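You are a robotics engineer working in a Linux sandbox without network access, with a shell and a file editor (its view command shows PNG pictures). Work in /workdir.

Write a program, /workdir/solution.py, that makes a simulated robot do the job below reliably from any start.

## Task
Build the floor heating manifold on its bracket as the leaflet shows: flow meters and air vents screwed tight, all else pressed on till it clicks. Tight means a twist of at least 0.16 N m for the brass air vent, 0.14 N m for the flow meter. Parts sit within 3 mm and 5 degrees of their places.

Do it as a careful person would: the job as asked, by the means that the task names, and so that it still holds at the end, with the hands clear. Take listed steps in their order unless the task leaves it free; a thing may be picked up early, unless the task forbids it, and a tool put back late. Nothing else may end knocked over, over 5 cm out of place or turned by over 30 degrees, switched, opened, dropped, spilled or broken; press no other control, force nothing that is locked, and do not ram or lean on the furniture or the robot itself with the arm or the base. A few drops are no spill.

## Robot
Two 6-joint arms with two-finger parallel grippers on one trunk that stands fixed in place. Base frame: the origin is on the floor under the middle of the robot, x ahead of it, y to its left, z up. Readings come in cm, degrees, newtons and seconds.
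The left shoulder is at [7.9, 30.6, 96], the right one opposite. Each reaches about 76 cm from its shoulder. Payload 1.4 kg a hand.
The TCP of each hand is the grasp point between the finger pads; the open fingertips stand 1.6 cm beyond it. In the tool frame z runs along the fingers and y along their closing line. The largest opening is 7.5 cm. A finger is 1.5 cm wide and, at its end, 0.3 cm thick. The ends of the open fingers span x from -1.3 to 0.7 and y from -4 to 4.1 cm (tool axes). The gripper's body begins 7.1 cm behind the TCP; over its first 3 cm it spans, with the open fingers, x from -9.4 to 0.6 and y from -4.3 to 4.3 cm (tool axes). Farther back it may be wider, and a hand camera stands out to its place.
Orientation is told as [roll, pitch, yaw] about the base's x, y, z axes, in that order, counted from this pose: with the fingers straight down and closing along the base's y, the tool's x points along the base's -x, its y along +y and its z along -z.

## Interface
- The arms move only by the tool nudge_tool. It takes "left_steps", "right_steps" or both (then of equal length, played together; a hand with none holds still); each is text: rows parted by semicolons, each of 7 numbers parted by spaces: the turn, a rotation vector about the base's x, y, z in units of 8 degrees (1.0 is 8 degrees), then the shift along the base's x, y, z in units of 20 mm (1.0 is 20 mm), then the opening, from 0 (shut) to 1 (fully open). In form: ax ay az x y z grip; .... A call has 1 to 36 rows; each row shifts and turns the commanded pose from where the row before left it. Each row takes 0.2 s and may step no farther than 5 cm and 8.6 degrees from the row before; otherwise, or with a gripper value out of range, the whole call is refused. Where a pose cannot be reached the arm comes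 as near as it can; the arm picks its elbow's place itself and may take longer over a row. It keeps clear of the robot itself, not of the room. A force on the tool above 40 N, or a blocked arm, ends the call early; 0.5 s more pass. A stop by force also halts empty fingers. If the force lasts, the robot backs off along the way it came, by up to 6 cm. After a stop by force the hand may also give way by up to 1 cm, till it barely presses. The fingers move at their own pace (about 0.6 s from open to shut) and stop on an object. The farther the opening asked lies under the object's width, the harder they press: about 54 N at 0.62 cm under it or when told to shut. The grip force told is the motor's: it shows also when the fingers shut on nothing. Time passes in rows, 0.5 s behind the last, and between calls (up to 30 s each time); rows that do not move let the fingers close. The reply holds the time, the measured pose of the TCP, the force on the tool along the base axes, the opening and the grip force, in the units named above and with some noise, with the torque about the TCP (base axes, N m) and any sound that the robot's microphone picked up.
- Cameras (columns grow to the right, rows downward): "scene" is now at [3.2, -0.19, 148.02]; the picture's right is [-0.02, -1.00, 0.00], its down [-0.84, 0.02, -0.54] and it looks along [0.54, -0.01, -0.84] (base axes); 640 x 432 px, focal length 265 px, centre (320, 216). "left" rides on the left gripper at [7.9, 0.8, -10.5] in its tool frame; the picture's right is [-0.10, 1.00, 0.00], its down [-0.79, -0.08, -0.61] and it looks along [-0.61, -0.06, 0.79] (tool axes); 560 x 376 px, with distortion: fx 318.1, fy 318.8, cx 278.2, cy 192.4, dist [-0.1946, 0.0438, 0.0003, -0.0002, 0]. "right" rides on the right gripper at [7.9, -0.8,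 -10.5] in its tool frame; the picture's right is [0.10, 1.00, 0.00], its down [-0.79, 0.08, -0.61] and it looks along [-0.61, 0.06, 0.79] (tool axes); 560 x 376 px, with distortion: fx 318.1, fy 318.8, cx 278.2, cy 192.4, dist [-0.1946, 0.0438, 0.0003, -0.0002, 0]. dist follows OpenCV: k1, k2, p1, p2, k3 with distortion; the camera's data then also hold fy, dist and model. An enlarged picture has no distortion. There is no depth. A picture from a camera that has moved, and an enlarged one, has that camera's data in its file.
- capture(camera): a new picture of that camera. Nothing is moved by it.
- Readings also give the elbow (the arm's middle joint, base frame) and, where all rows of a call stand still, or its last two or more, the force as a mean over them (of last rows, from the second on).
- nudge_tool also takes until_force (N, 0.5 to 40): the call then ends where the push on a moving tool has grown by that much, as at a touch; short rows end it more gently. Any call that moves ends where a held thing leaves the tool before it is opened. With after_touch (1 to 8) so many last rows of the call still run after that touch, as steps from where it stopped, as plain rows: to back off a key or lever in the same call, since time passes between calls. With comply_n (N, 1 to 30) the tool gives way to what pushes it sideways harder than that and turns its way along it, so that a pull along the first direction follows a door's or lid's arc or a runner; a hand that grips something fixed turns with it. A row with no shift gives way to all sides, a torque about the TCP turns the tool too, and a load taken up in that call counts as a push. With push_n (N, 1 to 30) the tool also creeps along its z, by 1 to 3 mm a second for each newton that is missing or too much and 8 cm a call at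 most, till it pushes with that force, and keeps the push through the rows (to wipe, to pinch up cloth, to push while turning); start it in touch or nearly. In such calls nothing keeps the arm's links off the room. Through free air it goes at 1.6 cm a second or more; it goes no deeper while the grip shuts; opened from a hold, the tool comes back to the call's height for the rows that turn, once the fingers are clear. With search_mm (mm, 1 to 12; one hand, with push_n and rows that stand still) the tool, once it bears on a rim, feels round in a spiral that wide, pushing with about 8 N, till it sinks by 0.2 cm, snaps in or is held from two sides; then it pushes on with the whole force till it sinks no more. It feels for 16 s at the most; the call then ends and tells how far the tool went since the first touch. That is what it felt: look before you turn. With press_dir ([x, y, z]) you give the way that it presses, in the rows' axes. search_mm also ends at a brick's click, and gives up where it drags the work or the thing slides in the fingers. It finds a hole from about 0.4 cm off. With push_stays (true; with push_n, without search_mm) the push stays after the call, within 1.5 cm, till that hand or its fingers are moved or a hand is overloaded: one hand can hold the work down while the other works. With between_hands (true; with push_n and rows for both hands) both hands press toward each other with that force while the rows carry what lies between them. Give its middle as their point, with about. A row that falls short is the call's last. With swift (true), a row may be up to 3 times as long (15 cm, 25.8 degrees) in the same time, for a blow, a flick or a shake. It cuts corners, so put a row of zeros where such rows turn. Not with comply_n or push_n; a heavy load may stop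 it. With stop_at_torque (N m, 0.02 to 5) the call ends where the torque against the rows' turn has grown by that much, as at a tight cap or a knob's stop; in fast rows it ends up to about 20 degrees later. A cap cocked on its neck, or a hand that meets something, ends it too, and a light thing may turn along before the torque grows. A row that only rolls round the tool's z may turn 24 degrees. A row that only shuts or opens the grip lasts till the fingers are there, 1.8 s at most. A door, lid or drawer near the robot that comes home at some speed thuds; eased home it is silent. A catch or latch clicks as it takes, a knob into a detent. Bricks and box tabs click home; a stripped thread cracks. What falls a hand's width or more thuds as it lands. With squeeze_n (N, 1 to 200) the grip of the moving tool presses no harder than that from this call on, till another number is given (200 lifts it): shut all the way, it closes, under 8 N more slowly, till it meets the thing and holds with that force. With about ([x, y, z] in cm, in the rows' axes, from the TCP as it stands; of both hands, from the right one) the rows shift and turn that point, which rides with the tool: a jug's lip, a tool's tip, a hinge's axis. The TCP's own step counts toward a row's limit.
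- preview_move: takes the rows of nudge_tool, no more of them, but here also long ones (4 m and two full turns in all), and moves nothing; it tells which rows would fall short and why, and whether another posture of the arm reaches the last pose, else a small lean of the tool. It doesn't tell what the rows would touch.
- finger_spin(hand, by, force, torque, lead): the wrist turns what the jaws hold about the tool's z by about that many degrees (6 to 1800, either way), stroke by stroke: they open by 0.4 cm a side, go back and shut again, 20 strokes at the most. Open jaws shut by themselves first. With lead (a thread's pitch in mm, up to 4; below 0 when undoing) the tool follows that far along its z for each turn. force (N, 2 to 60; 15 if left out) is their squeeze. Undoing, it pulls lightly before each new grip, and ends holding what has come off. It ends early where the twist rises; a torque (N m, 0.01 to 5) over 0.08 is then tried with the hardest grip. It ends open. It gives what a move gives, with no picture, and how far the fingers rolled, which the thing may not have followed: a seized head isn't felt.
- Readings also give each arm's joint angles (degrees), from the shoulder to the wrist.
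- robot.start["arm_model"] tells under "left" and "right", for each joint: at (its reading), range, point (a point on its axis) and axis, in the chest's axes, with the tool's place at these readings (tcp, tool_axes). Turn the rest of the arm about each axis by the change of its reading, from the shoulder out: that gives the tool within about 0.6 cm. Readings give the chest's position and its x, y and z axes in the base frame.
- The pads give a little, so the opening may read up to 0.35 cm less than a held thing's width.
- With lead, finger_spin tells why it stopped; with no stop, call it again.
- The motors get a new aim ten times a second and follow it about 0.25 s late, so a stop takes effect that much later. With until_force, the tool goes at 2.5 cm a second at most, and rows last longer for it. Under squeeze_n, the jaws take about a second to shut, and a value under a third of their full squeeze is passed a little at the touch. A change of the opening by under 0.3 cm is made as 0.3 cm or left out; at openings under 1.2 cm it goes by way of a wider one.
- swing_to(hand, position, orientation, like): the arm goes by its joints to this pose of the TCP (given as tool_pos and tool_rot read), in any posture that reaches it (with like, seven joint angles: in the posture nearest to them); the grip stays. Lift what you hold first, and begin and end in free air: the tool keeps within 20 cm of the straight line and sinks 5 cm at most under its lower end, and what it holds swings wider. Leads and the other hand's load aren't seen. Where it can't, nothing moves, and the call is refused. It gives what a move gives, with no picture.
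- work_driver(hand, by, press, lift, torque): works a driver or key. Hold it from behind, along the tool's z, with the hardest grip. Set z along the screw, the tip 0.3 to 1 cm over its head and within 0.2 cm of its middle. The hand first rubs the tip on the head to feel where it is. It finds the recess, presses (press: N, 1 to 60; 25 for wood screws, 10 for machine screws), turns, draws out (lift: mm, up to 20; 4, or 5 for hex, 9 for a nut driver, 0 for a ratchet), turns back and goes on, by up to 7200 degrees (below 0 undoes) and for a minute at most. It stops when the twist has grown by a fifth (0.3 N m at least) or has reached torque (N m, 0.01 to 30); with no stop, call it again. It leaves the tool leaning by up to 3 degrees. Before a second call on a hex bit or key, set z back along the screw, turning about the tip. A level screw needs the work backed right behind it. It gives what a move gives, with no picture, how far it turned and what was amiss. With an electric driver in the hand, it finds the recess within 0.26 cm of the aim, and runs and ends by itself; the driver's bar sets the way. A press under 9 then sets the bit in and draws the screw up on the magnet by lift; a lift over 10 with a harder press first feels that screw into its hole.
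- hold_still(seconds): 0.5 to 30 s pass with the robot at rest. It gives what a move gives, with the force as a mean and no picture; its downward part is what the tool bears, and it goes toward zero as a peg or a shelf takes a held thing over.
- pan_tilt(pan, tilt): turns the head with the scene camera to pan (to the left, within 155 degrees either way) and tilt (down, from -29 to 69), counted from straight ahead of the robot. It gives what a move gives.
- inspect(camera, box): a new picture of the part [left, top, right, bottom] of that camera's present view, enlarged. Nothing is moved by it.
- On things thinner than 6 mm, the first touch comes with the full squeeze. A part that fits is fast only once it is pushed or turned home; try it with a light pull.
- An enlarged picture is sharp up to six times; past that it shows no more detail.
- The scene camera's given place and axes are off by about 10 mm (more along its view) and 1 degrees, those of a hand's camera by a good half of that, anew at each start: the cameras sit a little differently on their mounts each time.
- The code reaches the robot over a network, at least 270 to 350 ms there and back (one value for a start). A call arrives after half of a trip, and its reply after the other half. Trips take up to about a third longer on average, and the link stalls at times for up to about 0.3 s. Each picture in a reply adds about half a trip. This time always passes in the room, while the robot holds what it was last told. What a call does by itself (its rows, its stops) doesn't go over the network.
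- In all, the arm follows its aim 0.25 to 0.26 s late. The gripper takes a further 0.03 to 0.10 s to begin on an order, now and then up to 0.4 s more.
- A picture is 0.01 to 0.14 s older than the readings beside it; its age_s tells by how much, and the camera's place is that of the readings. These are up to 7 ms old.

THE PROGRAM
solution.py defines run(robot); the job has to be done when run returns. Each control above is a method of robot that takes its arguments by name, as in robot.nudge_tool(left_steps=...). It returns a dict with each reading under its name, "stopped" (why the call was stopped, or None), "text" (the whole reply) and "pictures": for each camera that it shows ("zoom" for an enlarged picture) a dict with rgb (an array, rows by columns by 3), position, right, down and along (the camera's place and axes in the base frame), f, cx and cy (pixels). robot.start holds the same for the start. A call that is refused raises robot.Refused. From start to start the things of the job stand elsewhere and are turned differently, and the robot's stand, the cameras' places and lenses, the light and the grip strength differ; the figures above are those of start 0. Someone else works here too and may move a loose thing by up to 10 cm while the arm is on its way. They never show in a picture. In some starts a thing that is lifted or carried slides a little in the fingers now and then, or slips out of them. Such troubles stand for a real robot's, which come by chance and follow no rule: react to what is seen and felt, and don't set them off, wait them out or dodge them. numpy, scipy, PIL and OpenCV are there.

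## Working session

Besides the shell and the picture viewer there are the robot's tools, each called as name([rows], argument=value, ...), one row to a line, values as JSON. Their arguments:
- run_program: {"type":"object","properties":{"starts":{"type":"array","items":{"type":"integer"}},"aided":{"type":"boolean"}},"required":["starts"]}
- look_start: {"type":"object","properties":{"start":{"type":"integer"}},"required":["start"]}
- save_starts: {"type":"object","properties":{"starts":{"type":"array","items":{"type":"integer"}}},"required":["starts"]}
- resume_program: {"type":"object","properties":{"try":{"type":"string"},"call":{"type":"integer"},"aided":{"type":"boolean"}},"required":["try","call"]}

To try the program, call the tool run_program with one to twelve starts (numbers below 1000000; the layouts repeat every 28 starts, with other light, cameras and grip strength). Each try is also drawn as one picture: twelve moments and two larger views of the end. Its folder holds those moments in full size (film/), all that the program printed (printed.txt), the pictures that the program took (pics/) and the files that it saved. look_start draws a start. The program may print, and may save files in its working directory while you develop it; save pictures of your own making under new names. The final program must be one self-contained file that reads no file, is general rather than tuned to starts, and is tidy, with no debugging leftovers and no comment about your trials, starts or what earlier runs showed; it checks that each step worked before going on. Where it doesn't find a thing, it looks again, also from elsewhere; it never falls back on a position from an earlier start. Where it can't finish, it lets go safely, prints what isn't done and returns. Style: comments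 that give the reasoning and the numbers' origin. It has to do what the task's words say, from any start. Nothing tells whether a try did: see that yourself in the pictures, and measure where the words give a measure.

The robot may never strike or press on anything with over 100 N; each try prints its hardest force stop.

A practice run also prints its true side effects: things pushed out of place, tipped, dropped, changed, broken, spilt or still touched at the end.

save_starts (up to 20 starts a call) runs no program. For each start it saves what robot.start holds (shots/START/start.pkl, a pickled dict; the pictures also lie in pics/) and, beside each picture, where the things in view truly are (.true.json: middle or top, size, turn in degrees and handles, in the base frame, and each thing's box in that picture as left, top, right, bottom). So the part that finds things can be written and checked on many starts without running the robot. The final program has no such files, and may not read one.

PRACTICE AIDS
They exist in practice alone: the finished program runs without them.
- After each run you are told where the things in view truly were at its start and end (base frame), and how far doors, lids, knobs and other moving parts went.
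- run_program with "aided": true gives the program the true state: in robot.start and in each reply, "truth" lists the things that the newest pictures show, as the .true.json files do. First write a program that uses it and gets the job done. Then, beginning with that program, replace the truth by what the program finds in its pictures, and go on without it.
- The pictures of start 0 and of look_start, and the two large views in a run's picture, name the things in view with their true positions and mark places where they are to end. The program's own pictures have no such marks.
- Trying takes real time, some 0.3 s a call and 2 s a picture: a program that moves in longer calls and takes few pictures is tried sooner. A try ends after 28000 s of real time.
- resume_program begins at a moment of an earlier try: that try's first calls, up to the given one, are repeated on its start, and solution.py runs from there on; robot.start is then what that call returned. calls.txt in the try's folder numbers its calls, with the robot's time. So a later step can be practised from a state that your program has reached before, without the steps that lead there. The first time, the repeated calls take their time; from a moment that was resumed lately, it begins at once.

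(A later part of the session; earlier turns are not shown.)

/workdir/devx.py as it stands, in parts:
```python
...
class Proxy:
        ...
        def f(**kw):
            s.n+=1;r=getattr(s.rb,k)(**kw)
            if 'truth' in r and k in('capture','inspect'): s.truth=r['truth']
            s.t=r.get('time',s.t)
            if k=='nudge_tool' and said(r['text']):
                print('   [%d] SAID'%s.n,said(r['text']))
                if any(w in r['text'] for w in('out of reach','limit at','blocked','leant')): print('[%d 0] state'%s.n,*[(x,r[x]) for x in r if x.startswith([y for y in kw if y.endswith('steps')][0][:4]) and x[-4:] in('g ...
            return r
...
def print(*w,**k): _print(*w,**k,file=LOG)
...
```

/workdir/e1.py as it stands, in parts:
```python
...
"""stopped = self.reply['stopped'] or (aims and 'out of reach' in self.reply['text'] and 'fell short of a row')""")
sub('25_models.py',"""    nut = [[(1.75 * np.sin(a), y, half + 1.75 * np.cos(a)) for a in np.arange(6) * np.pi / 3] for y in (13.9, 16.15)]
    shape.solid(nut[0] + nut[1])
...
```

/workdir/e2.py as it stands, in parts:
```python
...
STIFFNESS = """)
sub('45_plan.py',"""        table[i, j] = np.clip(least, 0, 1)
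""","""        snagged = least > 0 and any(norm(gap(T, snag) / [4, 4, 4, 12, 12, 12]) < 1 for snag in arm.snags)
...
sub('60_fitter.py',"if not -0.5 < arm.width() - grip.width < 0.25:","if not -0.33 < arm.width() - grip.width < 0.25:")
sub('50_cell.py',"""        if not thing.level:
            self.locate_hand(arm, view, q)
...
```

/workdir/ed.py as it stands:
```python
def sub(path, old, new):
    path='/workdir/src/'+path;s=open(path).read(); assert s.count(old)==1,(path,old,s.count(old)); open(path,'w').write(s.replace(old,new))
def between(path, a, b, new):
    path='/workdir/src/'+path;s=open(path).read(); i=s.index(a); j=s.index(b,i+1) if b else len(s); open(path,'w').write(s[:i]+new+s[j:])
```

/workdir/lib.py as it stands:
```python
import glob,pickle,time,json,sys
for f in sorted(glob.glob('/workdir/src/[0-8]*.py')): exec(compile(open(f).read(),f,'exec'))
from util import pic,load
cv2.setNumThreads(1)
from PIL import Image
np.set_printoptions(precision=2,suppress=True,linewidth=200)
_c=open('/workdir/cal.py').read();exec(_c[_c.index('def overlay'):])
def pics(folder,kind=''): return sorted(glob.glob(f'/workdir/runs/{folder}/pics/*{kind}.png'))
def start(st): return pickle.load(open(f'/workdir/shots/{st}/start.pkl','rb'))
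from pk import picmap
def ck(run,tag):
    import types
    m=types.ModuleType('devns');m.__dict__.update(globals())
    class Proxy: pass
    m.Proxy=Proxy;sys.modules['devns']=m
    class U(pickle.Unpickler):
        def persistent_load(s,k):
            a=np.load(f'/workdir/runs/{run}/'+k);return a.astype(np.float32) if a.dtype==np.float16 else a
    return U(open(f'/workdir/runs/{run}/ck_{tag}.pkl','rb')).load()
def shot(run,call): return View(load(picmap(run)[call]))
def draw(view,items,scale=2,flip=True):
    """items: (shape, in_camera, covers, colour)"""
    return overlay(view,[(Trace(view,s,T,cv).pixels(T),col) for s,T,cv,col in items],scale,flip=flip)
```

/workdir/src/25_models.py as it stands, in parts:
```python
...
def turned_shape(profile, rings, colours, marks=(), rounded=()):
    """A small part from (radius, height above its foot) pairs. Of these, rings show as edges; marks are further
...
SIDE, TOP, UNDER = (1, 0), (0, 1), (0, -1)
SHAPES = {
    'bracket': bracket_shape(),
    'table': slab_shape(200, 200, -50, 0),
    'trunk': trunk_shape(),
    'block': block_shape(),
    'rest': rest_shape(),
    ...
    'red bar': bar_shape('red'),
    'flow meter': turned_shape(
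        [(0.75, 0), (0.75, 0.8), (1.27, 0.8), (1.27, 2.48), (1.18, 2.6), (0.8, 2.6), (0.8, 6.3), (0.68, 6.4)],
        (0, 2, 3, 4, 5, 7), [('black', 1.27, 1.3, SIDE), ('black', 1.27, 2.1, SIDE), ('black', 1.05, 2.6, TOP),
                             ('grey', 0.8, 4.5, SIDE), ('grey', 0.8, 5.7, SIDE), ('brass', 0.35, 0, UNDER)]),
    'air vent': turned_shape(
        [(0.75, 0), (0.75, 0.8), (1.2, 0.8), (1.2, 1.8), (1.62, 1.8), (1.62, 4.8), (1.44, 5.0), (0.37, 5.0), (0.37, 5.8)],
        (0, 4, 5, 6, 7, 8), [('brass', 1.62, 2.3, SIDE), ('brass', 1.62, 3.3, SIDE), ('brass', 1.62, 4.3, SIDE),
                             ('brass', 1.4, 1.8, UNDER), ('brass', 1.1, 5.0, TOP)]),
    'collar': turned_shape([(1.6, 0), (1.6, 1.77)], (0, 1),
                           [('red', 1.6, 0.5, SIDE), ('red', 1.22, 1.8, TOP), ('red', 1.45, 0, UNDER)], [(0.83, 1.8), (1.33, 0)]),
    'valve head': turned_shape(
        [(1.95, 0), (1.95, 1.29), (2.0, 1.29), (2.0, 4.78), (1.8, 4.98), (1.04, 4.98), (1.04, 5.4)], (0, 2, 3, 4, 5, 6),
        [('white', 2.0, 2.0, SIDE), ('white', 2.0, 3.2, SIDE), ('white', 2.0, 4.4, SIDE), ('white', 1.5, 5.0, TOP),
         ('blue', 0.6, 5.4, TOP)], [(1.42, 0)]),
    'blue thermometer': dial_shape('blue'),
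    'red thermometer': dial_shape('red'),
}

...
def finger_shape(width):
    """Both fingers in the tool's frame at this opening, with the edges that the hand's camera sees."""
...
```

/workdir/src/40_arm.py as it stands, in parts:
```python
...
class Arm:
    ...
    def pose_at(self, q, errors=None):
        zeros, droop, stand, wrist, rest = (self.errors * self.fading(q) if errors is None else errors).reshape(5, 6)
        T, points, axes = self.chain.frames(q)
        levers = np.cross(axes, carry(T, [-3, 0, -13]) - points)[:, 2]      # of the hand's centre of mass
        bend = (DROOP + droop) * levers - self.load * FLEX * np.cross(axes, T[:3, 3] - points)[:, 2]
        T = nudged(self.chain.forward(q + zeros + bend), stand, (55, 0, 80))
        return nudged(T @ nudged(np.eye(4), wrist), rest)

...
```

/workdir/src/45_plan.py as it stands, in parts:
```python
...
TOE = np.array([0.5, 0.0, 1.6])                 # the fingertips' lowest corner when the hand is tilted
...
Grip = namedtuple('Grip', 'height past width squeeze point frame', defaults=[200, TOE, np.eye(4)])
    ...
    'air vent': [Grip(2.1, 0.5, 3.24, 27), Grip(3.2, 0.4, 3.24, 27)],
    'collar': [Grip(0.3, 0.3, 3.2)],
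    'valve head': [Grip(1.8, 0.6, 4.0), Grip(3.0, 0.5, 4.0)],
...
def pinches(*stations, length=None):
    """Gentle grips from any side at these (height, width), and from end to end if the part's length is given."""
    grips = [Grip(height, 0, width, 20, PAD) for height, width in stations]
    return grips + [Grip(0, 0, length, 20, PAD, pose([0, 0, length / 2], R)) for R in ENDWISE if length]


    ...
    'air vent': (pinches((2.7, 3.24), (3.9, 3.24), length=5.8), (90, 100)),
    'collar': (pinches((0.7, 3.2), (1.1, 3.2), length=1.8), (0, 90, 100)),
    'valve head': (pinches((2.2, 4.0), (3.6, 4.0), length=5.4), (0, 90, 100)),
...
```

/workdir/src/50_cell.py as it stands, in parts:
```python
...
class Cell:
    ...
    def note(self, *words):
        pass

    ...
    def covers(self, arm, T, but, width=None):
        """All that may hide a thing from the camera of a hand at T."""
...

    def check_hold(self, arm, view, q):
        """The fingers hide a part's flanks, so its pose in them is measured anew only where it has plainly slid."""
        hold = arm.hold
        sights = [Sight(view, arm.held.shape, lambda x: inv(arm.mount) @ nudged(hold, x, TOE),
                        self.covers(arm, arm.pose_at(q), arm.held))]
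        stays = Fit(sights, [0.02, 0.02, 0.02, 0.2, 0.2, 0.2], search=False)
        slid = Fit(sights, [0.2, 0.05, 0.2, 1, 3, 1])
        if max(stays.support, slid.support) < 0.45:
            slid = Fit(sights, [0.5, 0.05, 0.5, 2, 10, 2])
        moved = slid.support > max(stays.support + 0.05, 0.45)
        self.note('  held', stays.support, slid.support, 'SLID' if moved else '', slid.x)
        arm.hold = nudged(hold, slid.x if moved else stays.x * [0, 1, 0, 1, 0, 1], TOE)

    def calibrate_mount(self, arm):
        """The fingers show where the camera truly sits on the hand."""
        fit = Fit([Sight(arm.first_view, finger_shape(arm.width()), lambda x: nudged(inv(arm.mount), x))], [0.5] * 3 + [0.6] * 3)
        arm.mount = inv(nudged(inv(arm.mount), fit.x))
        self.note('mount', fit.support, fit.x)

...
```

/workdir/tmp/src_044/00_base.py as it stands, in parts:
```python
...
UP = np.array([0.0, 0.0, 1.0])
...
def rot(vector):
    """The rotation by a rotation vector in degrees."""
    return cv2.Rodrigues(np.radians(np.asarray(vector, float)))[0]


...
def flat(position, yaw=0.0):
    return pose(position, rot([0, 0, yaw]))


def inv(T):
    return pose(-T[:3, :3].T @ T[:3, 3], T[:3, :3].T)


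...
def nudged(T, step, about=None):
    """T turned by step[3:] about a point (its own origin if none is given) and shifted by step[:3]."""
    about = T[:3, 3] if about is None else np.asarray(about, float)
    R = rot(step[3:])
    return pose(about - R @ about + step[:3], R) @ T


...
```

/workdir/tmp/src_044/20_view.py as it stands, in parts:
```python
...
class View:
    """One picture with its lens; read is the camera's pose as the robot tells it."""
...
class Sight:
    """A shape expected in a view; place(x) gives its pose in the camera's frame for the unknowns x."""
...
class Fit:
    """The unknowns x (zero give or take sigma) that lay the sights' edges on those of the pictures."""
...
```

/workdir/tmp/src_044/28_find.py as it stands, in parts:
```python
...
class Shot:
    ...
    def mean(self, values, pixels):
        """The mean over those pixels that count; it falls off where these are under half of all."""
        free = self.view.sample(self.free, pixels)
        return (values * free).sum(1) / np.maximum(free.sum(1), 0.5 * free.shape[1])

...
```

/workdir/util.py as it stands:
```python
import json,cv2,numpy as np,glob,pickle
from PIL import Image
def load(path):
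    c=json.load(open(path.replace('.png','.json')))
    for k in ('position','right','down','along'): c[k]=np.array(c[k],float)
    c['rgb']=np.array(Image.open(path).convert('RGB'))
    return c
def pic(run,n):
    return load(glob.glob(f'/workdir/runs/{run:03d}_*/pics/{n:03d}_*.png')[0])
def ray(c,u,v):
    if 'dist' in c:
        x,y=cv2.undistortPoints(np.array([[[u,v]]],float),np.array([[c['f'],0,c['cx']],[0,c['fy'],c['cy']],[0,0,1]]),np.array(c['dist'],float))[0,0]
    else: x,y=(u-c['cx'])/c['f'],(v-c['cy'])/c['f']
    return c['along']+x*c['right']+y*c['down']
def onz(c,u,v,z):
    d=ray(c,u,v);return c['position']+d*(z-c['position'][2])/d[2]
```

View /workdir/tmp/m.png

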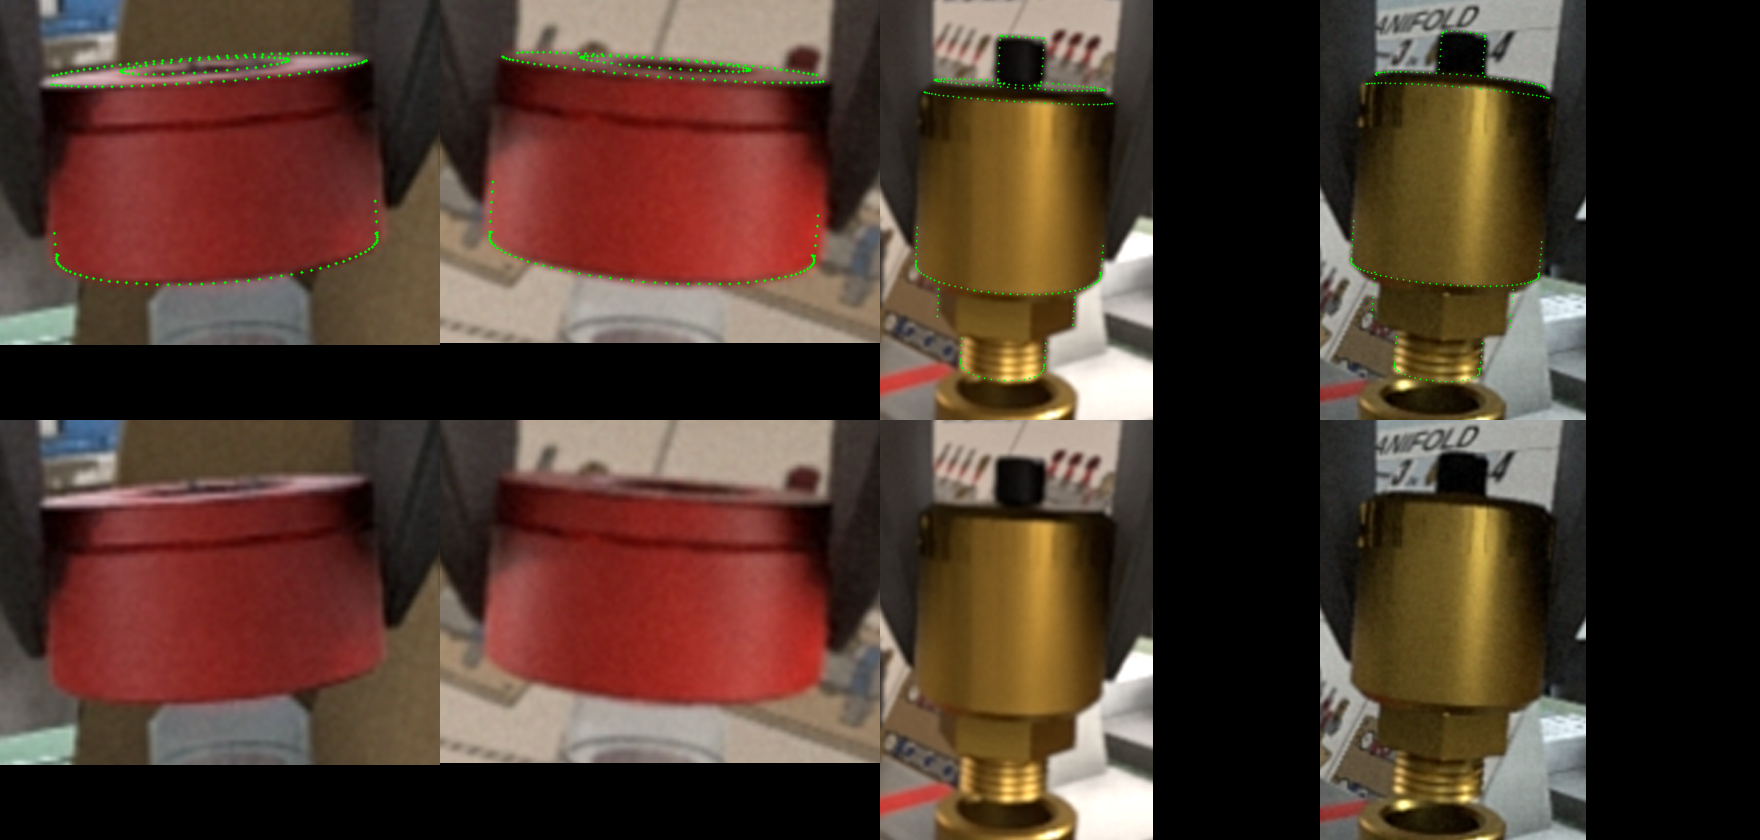

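```bash
cd /workdir && cat > t67.py <<'E'
from lib import *
C=pickle.load(open('tmp/carries.pkl','rb'))
M={
'collar':(dict(r0=1.65,z0=0.0,zg=1.4,r1=1.62,h=1.79,hole=0.83),lambda p:turned_shape([(p['r0'],p['z0']),(p['r0'],p['zg']),(p['r1'],p['zg']),(p['r1'],p['h'])],(0,1,3),[],[(p['hole'],p['h']),(1.33,0)])),
'air vent':(dict(rt=0.75,z0=0.0,rh=1.12,rc=1.45,zc=1.8,r=1.62,z1=1.98,z2=4.8,r3=1.44,z3=5.0,cap=0.37,top=5.8),lambda p:turned_shape([(p['rt'],p['z0']),(p['rt'],.8),(p['rh'],.8),(p['rh'],p['zc']),(p['rc'],p['zc']),(p['r'],p['z1']),(p['r'],p['z2']),(p['r3'],p['z3']),(p['cap'],p['z3']),(p['cap'],p['top'])],(0,8,9),[],rounded=(4,5,6,7))),
'valve head':(dict(rb=1.95,z0=0.0,zb=1.29,r=2.0,z2=4.78,r3=1.8,z3=4.98,cap=1.04,top=5.4),lambda p:turned_shape([(p['rb'],p['z0']),(p['rb'],p['zb']),(p['r'],p['zb']),(p['r'],p['z2']),(p['r3'],p['z3']),(p['cap'],p['z3']),(p['cap'],p['top'])],(0,2,5,6),[],[(1.42,0)],rounded=(3,4))),
'flow meter':(dict(rt=0.75,z0=0.0,zn=0.8,r=1.27,z2=2.48,r3=1.18,z3=2.6,tube=0.8,z4=6.3,r5=0.68,top=6.4),lambda p:turned_shape([(p['rt'],p['z0']),(p['rt'],p['zn']),(p['r'],p['zn']),(p['r'],p['z2']),(p['r3'],p['z3']),(p['tube'],p['z3']),(p['tube'],p['z4']),(p['r5'],p['top'])],(0,2,5),[],rounded=(3,4,6,7))),
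}
H={'collar':1.8,'air vent':5.8,'valve head':5.4,'flow meter':6.4}
def go(name):
    rs=[r for c in C for r in c[:2] if r['name']==name and r['tilt']==0 and not r['give']];rs=rs[::max(1,len(rs)//36)]
    D=[(View(load(r['file'])),inv(r['T']@r['mount']),flat(r['true']-H[name]/2*UP),[(finger_shape(r['width']),inv(r['mount']),0.1)]) for r in rs]
    def fits(S,sig): return [Fit([Sight(v,S,lambda x:K@nudged(P,x),cv)],sig,search=False) for v,K,P,cv in D]
    def score(S): return np.mean([f.support for f in fits(S,[.04,.04,.04,.2,.2,.01])])
    def bias(S):
        x=np.array([np.r_[(r:=rot([0,0,np.degrees(np.arctan2(*K[2,1::-1]))]).T)@f.x[:3],r@f.x[3:]] for f,(v,K,P,cv) in zip(fits(S,[.2,.2,.2,2,2,.01]),D)]);return 'med %s sd %s'%(np.median(x,0)[[0,2,4]],x.std(0)[[0,2,4]])
    p,make=M[name];out=[name,len(D),'old %.3f'%score(SHAPES[name]),bias(SHAPES[name])];best=score(make(p));out+=['\n  guess %.3f'%best,bias(make(p))]
    for step in (0.04,0.02):
        for k in p:
            for s in (step,-step):
                n=0
                while n<3 and (v:=score(make({**p,k:p[k]+s})))>best+0.0007: best=v;p[k]=round(p[k]+s,2);n+=1
                if n: break
    return out+['\n  new %.3f'%best,bias(make(p)),p]
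from multiprocessing import Pool
with Pool(2) as P:
    for o in P.imap(go,sys.argv[1:] or M): print(*o,flush=True)
E
time OMP_NUM_THREADS=1 OPENBLAS_NUM_THREADS=1 timeout 570 python t67.py
```

```text
collar 37 old 0.666 med [-0.16  0.04 -0.19] sd [0.1  0.04 0.72] 
  guess 0.779 med [-0.11  0.04  0.23] sd [0.12 0.04 0.58] 
  new 0.852 med [ 0.04 -0.01 -0.23] sd [0.1  0.04 0.42] {'r0': 1.69, 'z0': 0.04, 'zg': 1.46, 'r1': 1.66, 'h': 1.79, 'hole': 0.77}
air vent 31 old 0.695 med [-0.13 -0.04  1.04] sd [0.05 0.04 0.86] 
  guess 0.649 med [-0.1  -0.04 -0.04] sd [0.06 0.04 1.19] 
  new 0.776 med [-0.04 -0.04  0.71] sd [0.06 0.05 0.93] {'rt': 0.79, 'z0': 0.0, 'rh': 1.22, 'rc': 1.61, 'zc': 1.8, 'r': 1.66, 'z1': 1.94, 'z2': 4.8, 'r3': 1.44, 'z3': 5.0, 'cap': 0.41, 'top': 5.76}
valve head 54 old 0.767 med [-0.06  0.06 -1.49] sd [0.04 0.04 0.83] 
  guess 0.752 med [-0.06  0.06 -1.49] sd [0.06 0.04 1.08] 
  new 0.833 med [-0.03  0.   -0.23] sd [0.05 0.03 0.49] {'rb': 1.95, 'z0': 0.04, 'zb': 1.29, 'r': 2.02, 'z2': 4.78, 'r3': 1.78, 'z3': 5.02, 'cap': 1.04, 'top': 5.36}
flow meter 45 old 0.718 med [-0.08 -0.02  0.95] sd [0.1  0.03 0.69] 
  guess 0.728 med [-0.05 -0.03  0.4 ] sd [0.1  0.03 0.84] 
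  new 0.771 med [ 0.   -0.01 -0.25] sd [0.07 0.04 0.63] {'rt': 0.79, 'z0': -0.04, 'zn': 0.8, 'r': 1.27, 'z2': 2.48, 'r3': 1.18, 'z3': 2.58, 'tube': 0.8, 'z4': 6.22, 'r5': 0.56, 'top': 6.42}
real	0m47.183s
user	1m31.524s
sys	0m0.463s
```

```bash
cd /workdir && export OMP_NUM_THREADS=1 OPENBLAS_NUM_THREADS=1; head -c 900 t45.py; echo; echo ----; head -c 1500 t44.py; echo; (time timeout 280 python t45.py) 2>&1 | tail -14 | cut -c1-200 | tee tmp/t45_before.txt
```

```text
# merits of true and false candidates in the first survey
import sys,os
if os.environ.get('SRC'):
    import glob as _g;_o=_g.glob;_g.glob=lambda p,**k:_o(p.replace('/workdir/src/',os.environ['SRC']+'/'),**k)
from lib import *
import multiprocessing as mp,re
from collections import defaultdict
def job(run):
    c=ck(run,'prep');n=int(re.search(r'CHECKPOINT prep (\d+)',open(f'runs/{run}/log.txt').read())[1]);m=picmap(run)
    calls=[k for k in sorted(m) if k<=n and 'zoom' in m[k]][-3:];shots=[Shot(View(load(m[k])),c.head,c.cast) for k in calls]
    for t in c.things: t.shape=SHAPES[t.name]
    known=c.things;c.things=known[:1];out=[]
    for name in KIT:
        shape=SHAPES[name]
        if not shape.large():
            rests=[centred(shape,np.eye(3),(TABLE+KIT[name][1]+shape.heart()[2])*UP)]
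            f=c.candidates(shots,name,rests,[0.3,0.3,0.05,0.3,0.3,2]);ks=[t for t in known if t
----
from t43 import *
import lib,copy,multiprocessing as mp
BAL=[0]
_init=Trace.__init__
def init(self,view,shape,in_camera,covers=(),spacing=4.0):
    _init(self,view,shape,in_camera,covers,spacing)
    if BAL[0] and len(self) and not shape.large():
        n=self.normals(in_camera);d=((n@n.T)**4)@self.votes;v=self.votes/d**BAL[0];self.votes=v*self.votes.sum()/v.sum()
Trace.__init__=init
S=[]
Cell.note=lambda s,*w:S.append(w[2]) if w[0]=='  thing' else None
def job(a):
    t,bal=a;BAL[0]=bal;out=[]
    for k,(c,arm,th,v,q,play) in enumerate(replay(*t)):
        if k>2: break
        st=(arm.errors.copy(),arm.cov.copy(),arm.seen_at)
        try: c.locate_thing(arm,v,q,th,play)
        except Trouble: out.append((k,0,0,9,S[-1]));break
        ref=inv(arm.pose_at(q))@th.pose;P=th.pose;st2=(arm.errors.copy(),arm.cov.copy(),arm.seen_at);out.append((k,0,0,0,S[-1]))
        d=unit(arm.pose_at(q)[:3,2]*[1,1,0]);e=np.cross(UP,d)
        for a,b in ((1,0),(-1,.3),(.4,.7),(2.5,1.5)) if k!=1 else ():
            arm.errors,arm.cov,arm.seen_at=st;th.pose=pose(a*d+b*e)@P
            try: c.locate_thing(arm,v,q,th,play);out.append((k,a,b,norm((inv(arm.pose_at(q))@th.pose-ref)[:3,3]),S[-1]))
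            except Trouble: out.append((k,a,b,-1,S[-1]))
        th.pose=P;arm.errors,arm.cov,arm.seen_at=st2
    return out
if __name__=='__main__':
    for name in sys.argv[1].split(','):
        ts=list(takes(['033','037'],name));ts=ts[::max(1,len(ts)//int(sys.argv[2]))]
        for bal in eval(sys.argv[
blue thermometer true [0.77 0.79 0.8  0.81] 0.83 false [0. 0. 0. 0.]
red thermometer true [0.8  0.81 0.82 0.83] 0.86 false [0.3  0.3  0.29 0.28]
valve head true [0.64 0.64 0.65 0.65] 0.7 false [0.22 0.21 0.2  0.2 ]
air vent true [0.59 0.61 0.65 0.68] 0.76 false [0.34 0.32 0.31 0.31]
collar true [0.62 0.69 0.7  0.73] 0.81 false [0.32 0.28 0.28 0.27]
flow meter true [0.47 0.51 0.51 0.53] 0.65 false [0.32 0.32 0.3  0.27]

real	0m59.274s
user	1m42.344s
sys	0m5.126s
```

```bash
cd /workdir && export OMP_NUM_THREADS=1 OPENBLAS_NUM_THREADS=1; cp -r src tmp/src_045; cat > e3.py <<'E'
from ed import *
between('25_models.py',"    'flow meter': turned_shape(","    'blue thermometer': dial_shape","""    'flow meter': turned_shape(
        [(0.78, 0), (0.78, 0.8), (1.27, 0.8), (1.27, 2.48), (1.18, 2.58), (0.8, 2.58), (0.8, 6.22), (0.58, 6.42)], (0, 2, 5),
        [('black', 1.27, 1.3, SIDE), ('black', 1.27, 2.1, SIDE), ('black', 1.05, 2.6, TOP),
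         ('grey', 0.8, 4.5, SIDE), ('grey', 0.8, 5.7, SIDE), ('brass', 0.35, 0, UNDER)], rounded=(3, 4, 6, 7)),
    'air vent': turned_shape(
        [(0.78, 0), (0.78, 0.8), (1.21, 0.8), (1.21, 1.8), (1.6, 1.8), (1.65, 1.94), (1.65, 4.8), (1.44, 5.0),
         (0.4, 5.0), (0.4, 5.77)], (0, 8, 9),
        [('brass', 1.65, 2.3, SIDE), ('brass', 1.65, 3.3, SIDE), ('brass', 1.65, 4.3, SIDE),
         ('brass', 1.4, 1.8, UNDER), ('brass', 1.1, 5.0, TOP)], rounded=(4, 5, 6, 7)),
    'collar': turned_shape(
        [(1.68, 0.02), (1.68, 1.45), (1.65, 1.45), (1.65, 1.79)], (0, 1, 3),
        [('red', 1.68, 0.5, SIDE), ('red', 1.22, 1.8, TOP), ('red', 1.45, 0, UNDER)], [(0.78, 1.8), (1.33, 0)]),
    'valve head': turned_shape(
        [(1.95, 0.03), (1.95, 1.29), (2.02, 1.29), (2.02, 4.78), (1.78, 5.02), (1.04, 5.02), (1.04, 5.37)], (0, 2, 5, 6),
        [('white', 2.02, 2.0, SIDE), ('white', 2.02, 3.2, SIDE), ('white', 2.02, 4.4, SIDE), ('white', 1.5, 5.02, TOP),
         ('blue', 0.6, 5.4, TOP)], [(1.42, 0)], rounded=(3, 4)),
""")
between('50_cell.py',"    def check_hold","    def calibrate_mount",'''    def check_hold(self, arm, view, q):
        """The fingers hide a part's flanks, which tell its distance and its lean. So its pose in them is measured anew
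        only where that fits plainly better, and the more so if it seems to have pivoted."""
        hold = arm.hold
        sights = [Sight(view, arm.held.shape, lambda x: inv(arm.mount) @ nudged(hold, x, TOE),
                        self.covers(arm, arm.pose_at(q), arm.held))]
        stays = Fit(sights, [0.02, 0.02, 0.02, 0.2, 0.2, 0.2], search=False)
        fits = [(0.06, Fit(sights, [0.2, 0.05, 0.2, 1, 0.3, 1])), (0.15, Fit(sights, [0.2, 0.05, 0.2, 1, 3, 1]))]
        if max(fit.support for _, fit in fits) < 0.55:
            fits.append((0.2, Fit(sights, [0.5, 0.05, 0.5, 2, 10, 2])))
        handicap, slid = max(fits, key=lambda pair: pair[1].support - pair[0])
        moved = slid.support > max(stays.support + handicap, 0.45)
        self.note('  held', stays.support, slid.support, 'SLID' if moved else '', slid.x)
        arm.hold = nudged(hold, slid.x if moved else stays.x * [0, 1, 0, 1, 0, 1], TOE)

''')
sub('45_plan.py',"'collar': [Grip(0.3, 0.3, 3.2)]","'collar': [Grip(0.3, 0.3, 3.3)]")
sub('45_plan.py',"pinches((0.7, 3.2), (1.1, 3.2), length=1.8)","pinches((0.7, 3.3), (1.1, 3.3), length=1.8)")
E
cat > tmp/old.py <<'E'
for f in ('25_models','50_cell'): exec(open('/workdir/tmp/src_045/'+f+'.py').read())
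E
PYTHONPATH=/workdir python e3.py; timeout 200 python t65.py bar tmp/old.py | cut -c1-150; timeout 250 python t65.py head,meter,vent,collar,bar | cut -c1-150;  timeout 120 python t45.py
```

```text
blue bar 53 slid 2 sup 0.82 med [ 0.07 -0.03  0.03] mad [0.04 0.04 0.04] |e|>.3: 0 tilt>2: 0 >3: 0
red bar 59 slid 8 sup 0.73 med [ 0.03 -0.01  0.01] mad [0.05 0.04 0.05] |e|>.3: 1 tilt>2: 0 >3: 0
blue bar 53 slid 1 sup 0.82 med [ 0.06 -0.03  0.02] mad [0.04 0.04 0.04] |e|>.3: 0 tilt>2: 0 >3: 0
red bar 59 slid 5 sup 0.73 med [ 0.03 -0.01  0.01] mad [0.05 0.04 0.04] |e|>.3: 1 tilt>2: 0 >3: 0
flow meter 251 slid 64 sup 0.74 med [-0.05 -0.01 -0.02] mad [0.09 0.03 0.04] |e|>.3: 7 tilt>2: 43 >3: 14
air vent 208 slid 82 sup 0.66 med [-0.08  0.01 -0.07] mad [0.12 0.04 0.09] |e|>.3: 63 tilt>2: 52 >3: 23
collar 241 slid 46 sup 0.84 med [ 0.01 -0.   -0.01] mad [0.15 0.04 0.04] |e|>.3: 4 tilt>2: 7 >3: 4
valve head 220 slid 5 sup 0.83 med [-0.02 -0.01 -0.  ] mad [0.04 0.03 0.04] |e|>.3: 0 tilt>2: 3 >3: 0
red thermometer 85 slid 20 sup 0.80 med [ 0.07  0.   -0.02] mad [0.13 0.04 0.07] |e|>.3: 13 tilt>2: 13 >3: 6
blue thermometer 55 slid 7 sup 0.77 med [ 0.06  0.01 -0.  ] mad [0.08 0.03 0.04] |e|>.3: 3 tilt>2: 0 >3: 0
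blue thermometer true [0.77 0.79 0.8  0.81] 0.83 false [0. 0. 0. 0.]
red thermometer true [0.8  0.81 0.82 0.83] 0.86 false [0.3  0.3  0.29 0.28]
valve head true [0.7 0.7 0.7 0.7] 0.74 false [0.32 0.26 0.22 0.22]
air vent true [0.57 0.64 0.67 0.67] 0.74 false [0.35 0.34 0.34 0.33]
collar true [0.65 0.71 0.73 0.75] 0.85 false [0.31 0.28 0.27 0.27]
flow meter true [0.52 0.57 0.58 0.59] 0.71 false [0.28 0.24 0.22 0.21]
```

```bash
cd /workdir; ls; wc -l src/*; cat mk.sh
```

```text
__pycache__
c1.py
c2.py
c3.py
c4.py
c5.py
c6.py
c7.py
cal.py
dev.py
devarm.py
devx.py
e1.py
e2.py
e3.py
ed.py
exp.py
gl.py
he.py
kin.py
last.sh
lib.py
mk.sh
montage.py
mv.py
ov.py
pe.sh
pics
pk.py
ps.py
runs
sec.sh
shots
sm.sh
solution.py
src
start0
t1.py
t10.py
t11.py
t12.py
t13.py
t14.py
t15.py
t16.py
t2.py
t20.py
t21.py
t22.py
t3.py
t30.py
t31.py
t32.py
t4.py
t40.py
t41.py
t42.py
t43.py
t44.py
t45.py
t46.py
t5.py
t50.py
t51.py
t52.py
t53.py
t54.py
t55.py
t6.py
t60.py
t61.py
t62.py
t63.py
t64.py
t65.py
t66.py
t67.py
t7.py
t8.py
t9.py
tmp
util.py
    85 src/00_base.py
   150 src/10_shape.py
   216 src/20_view.py
   182 src/25_models.py
   176 src/28_find.py
    61 src/30_chain.py
   219 src/40_arm.py
   149 src/45_plan.py
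   160 src/50_cell.py
   187 src/55_survey.py
   327 src/60_fitter.py
   228 src/70_job.py
  2140 total
#!/bin/bash
cd /workdir; cat src/[0-8]*.py devx.py exp.py > solution.py; python -m py_compile solution.py
```

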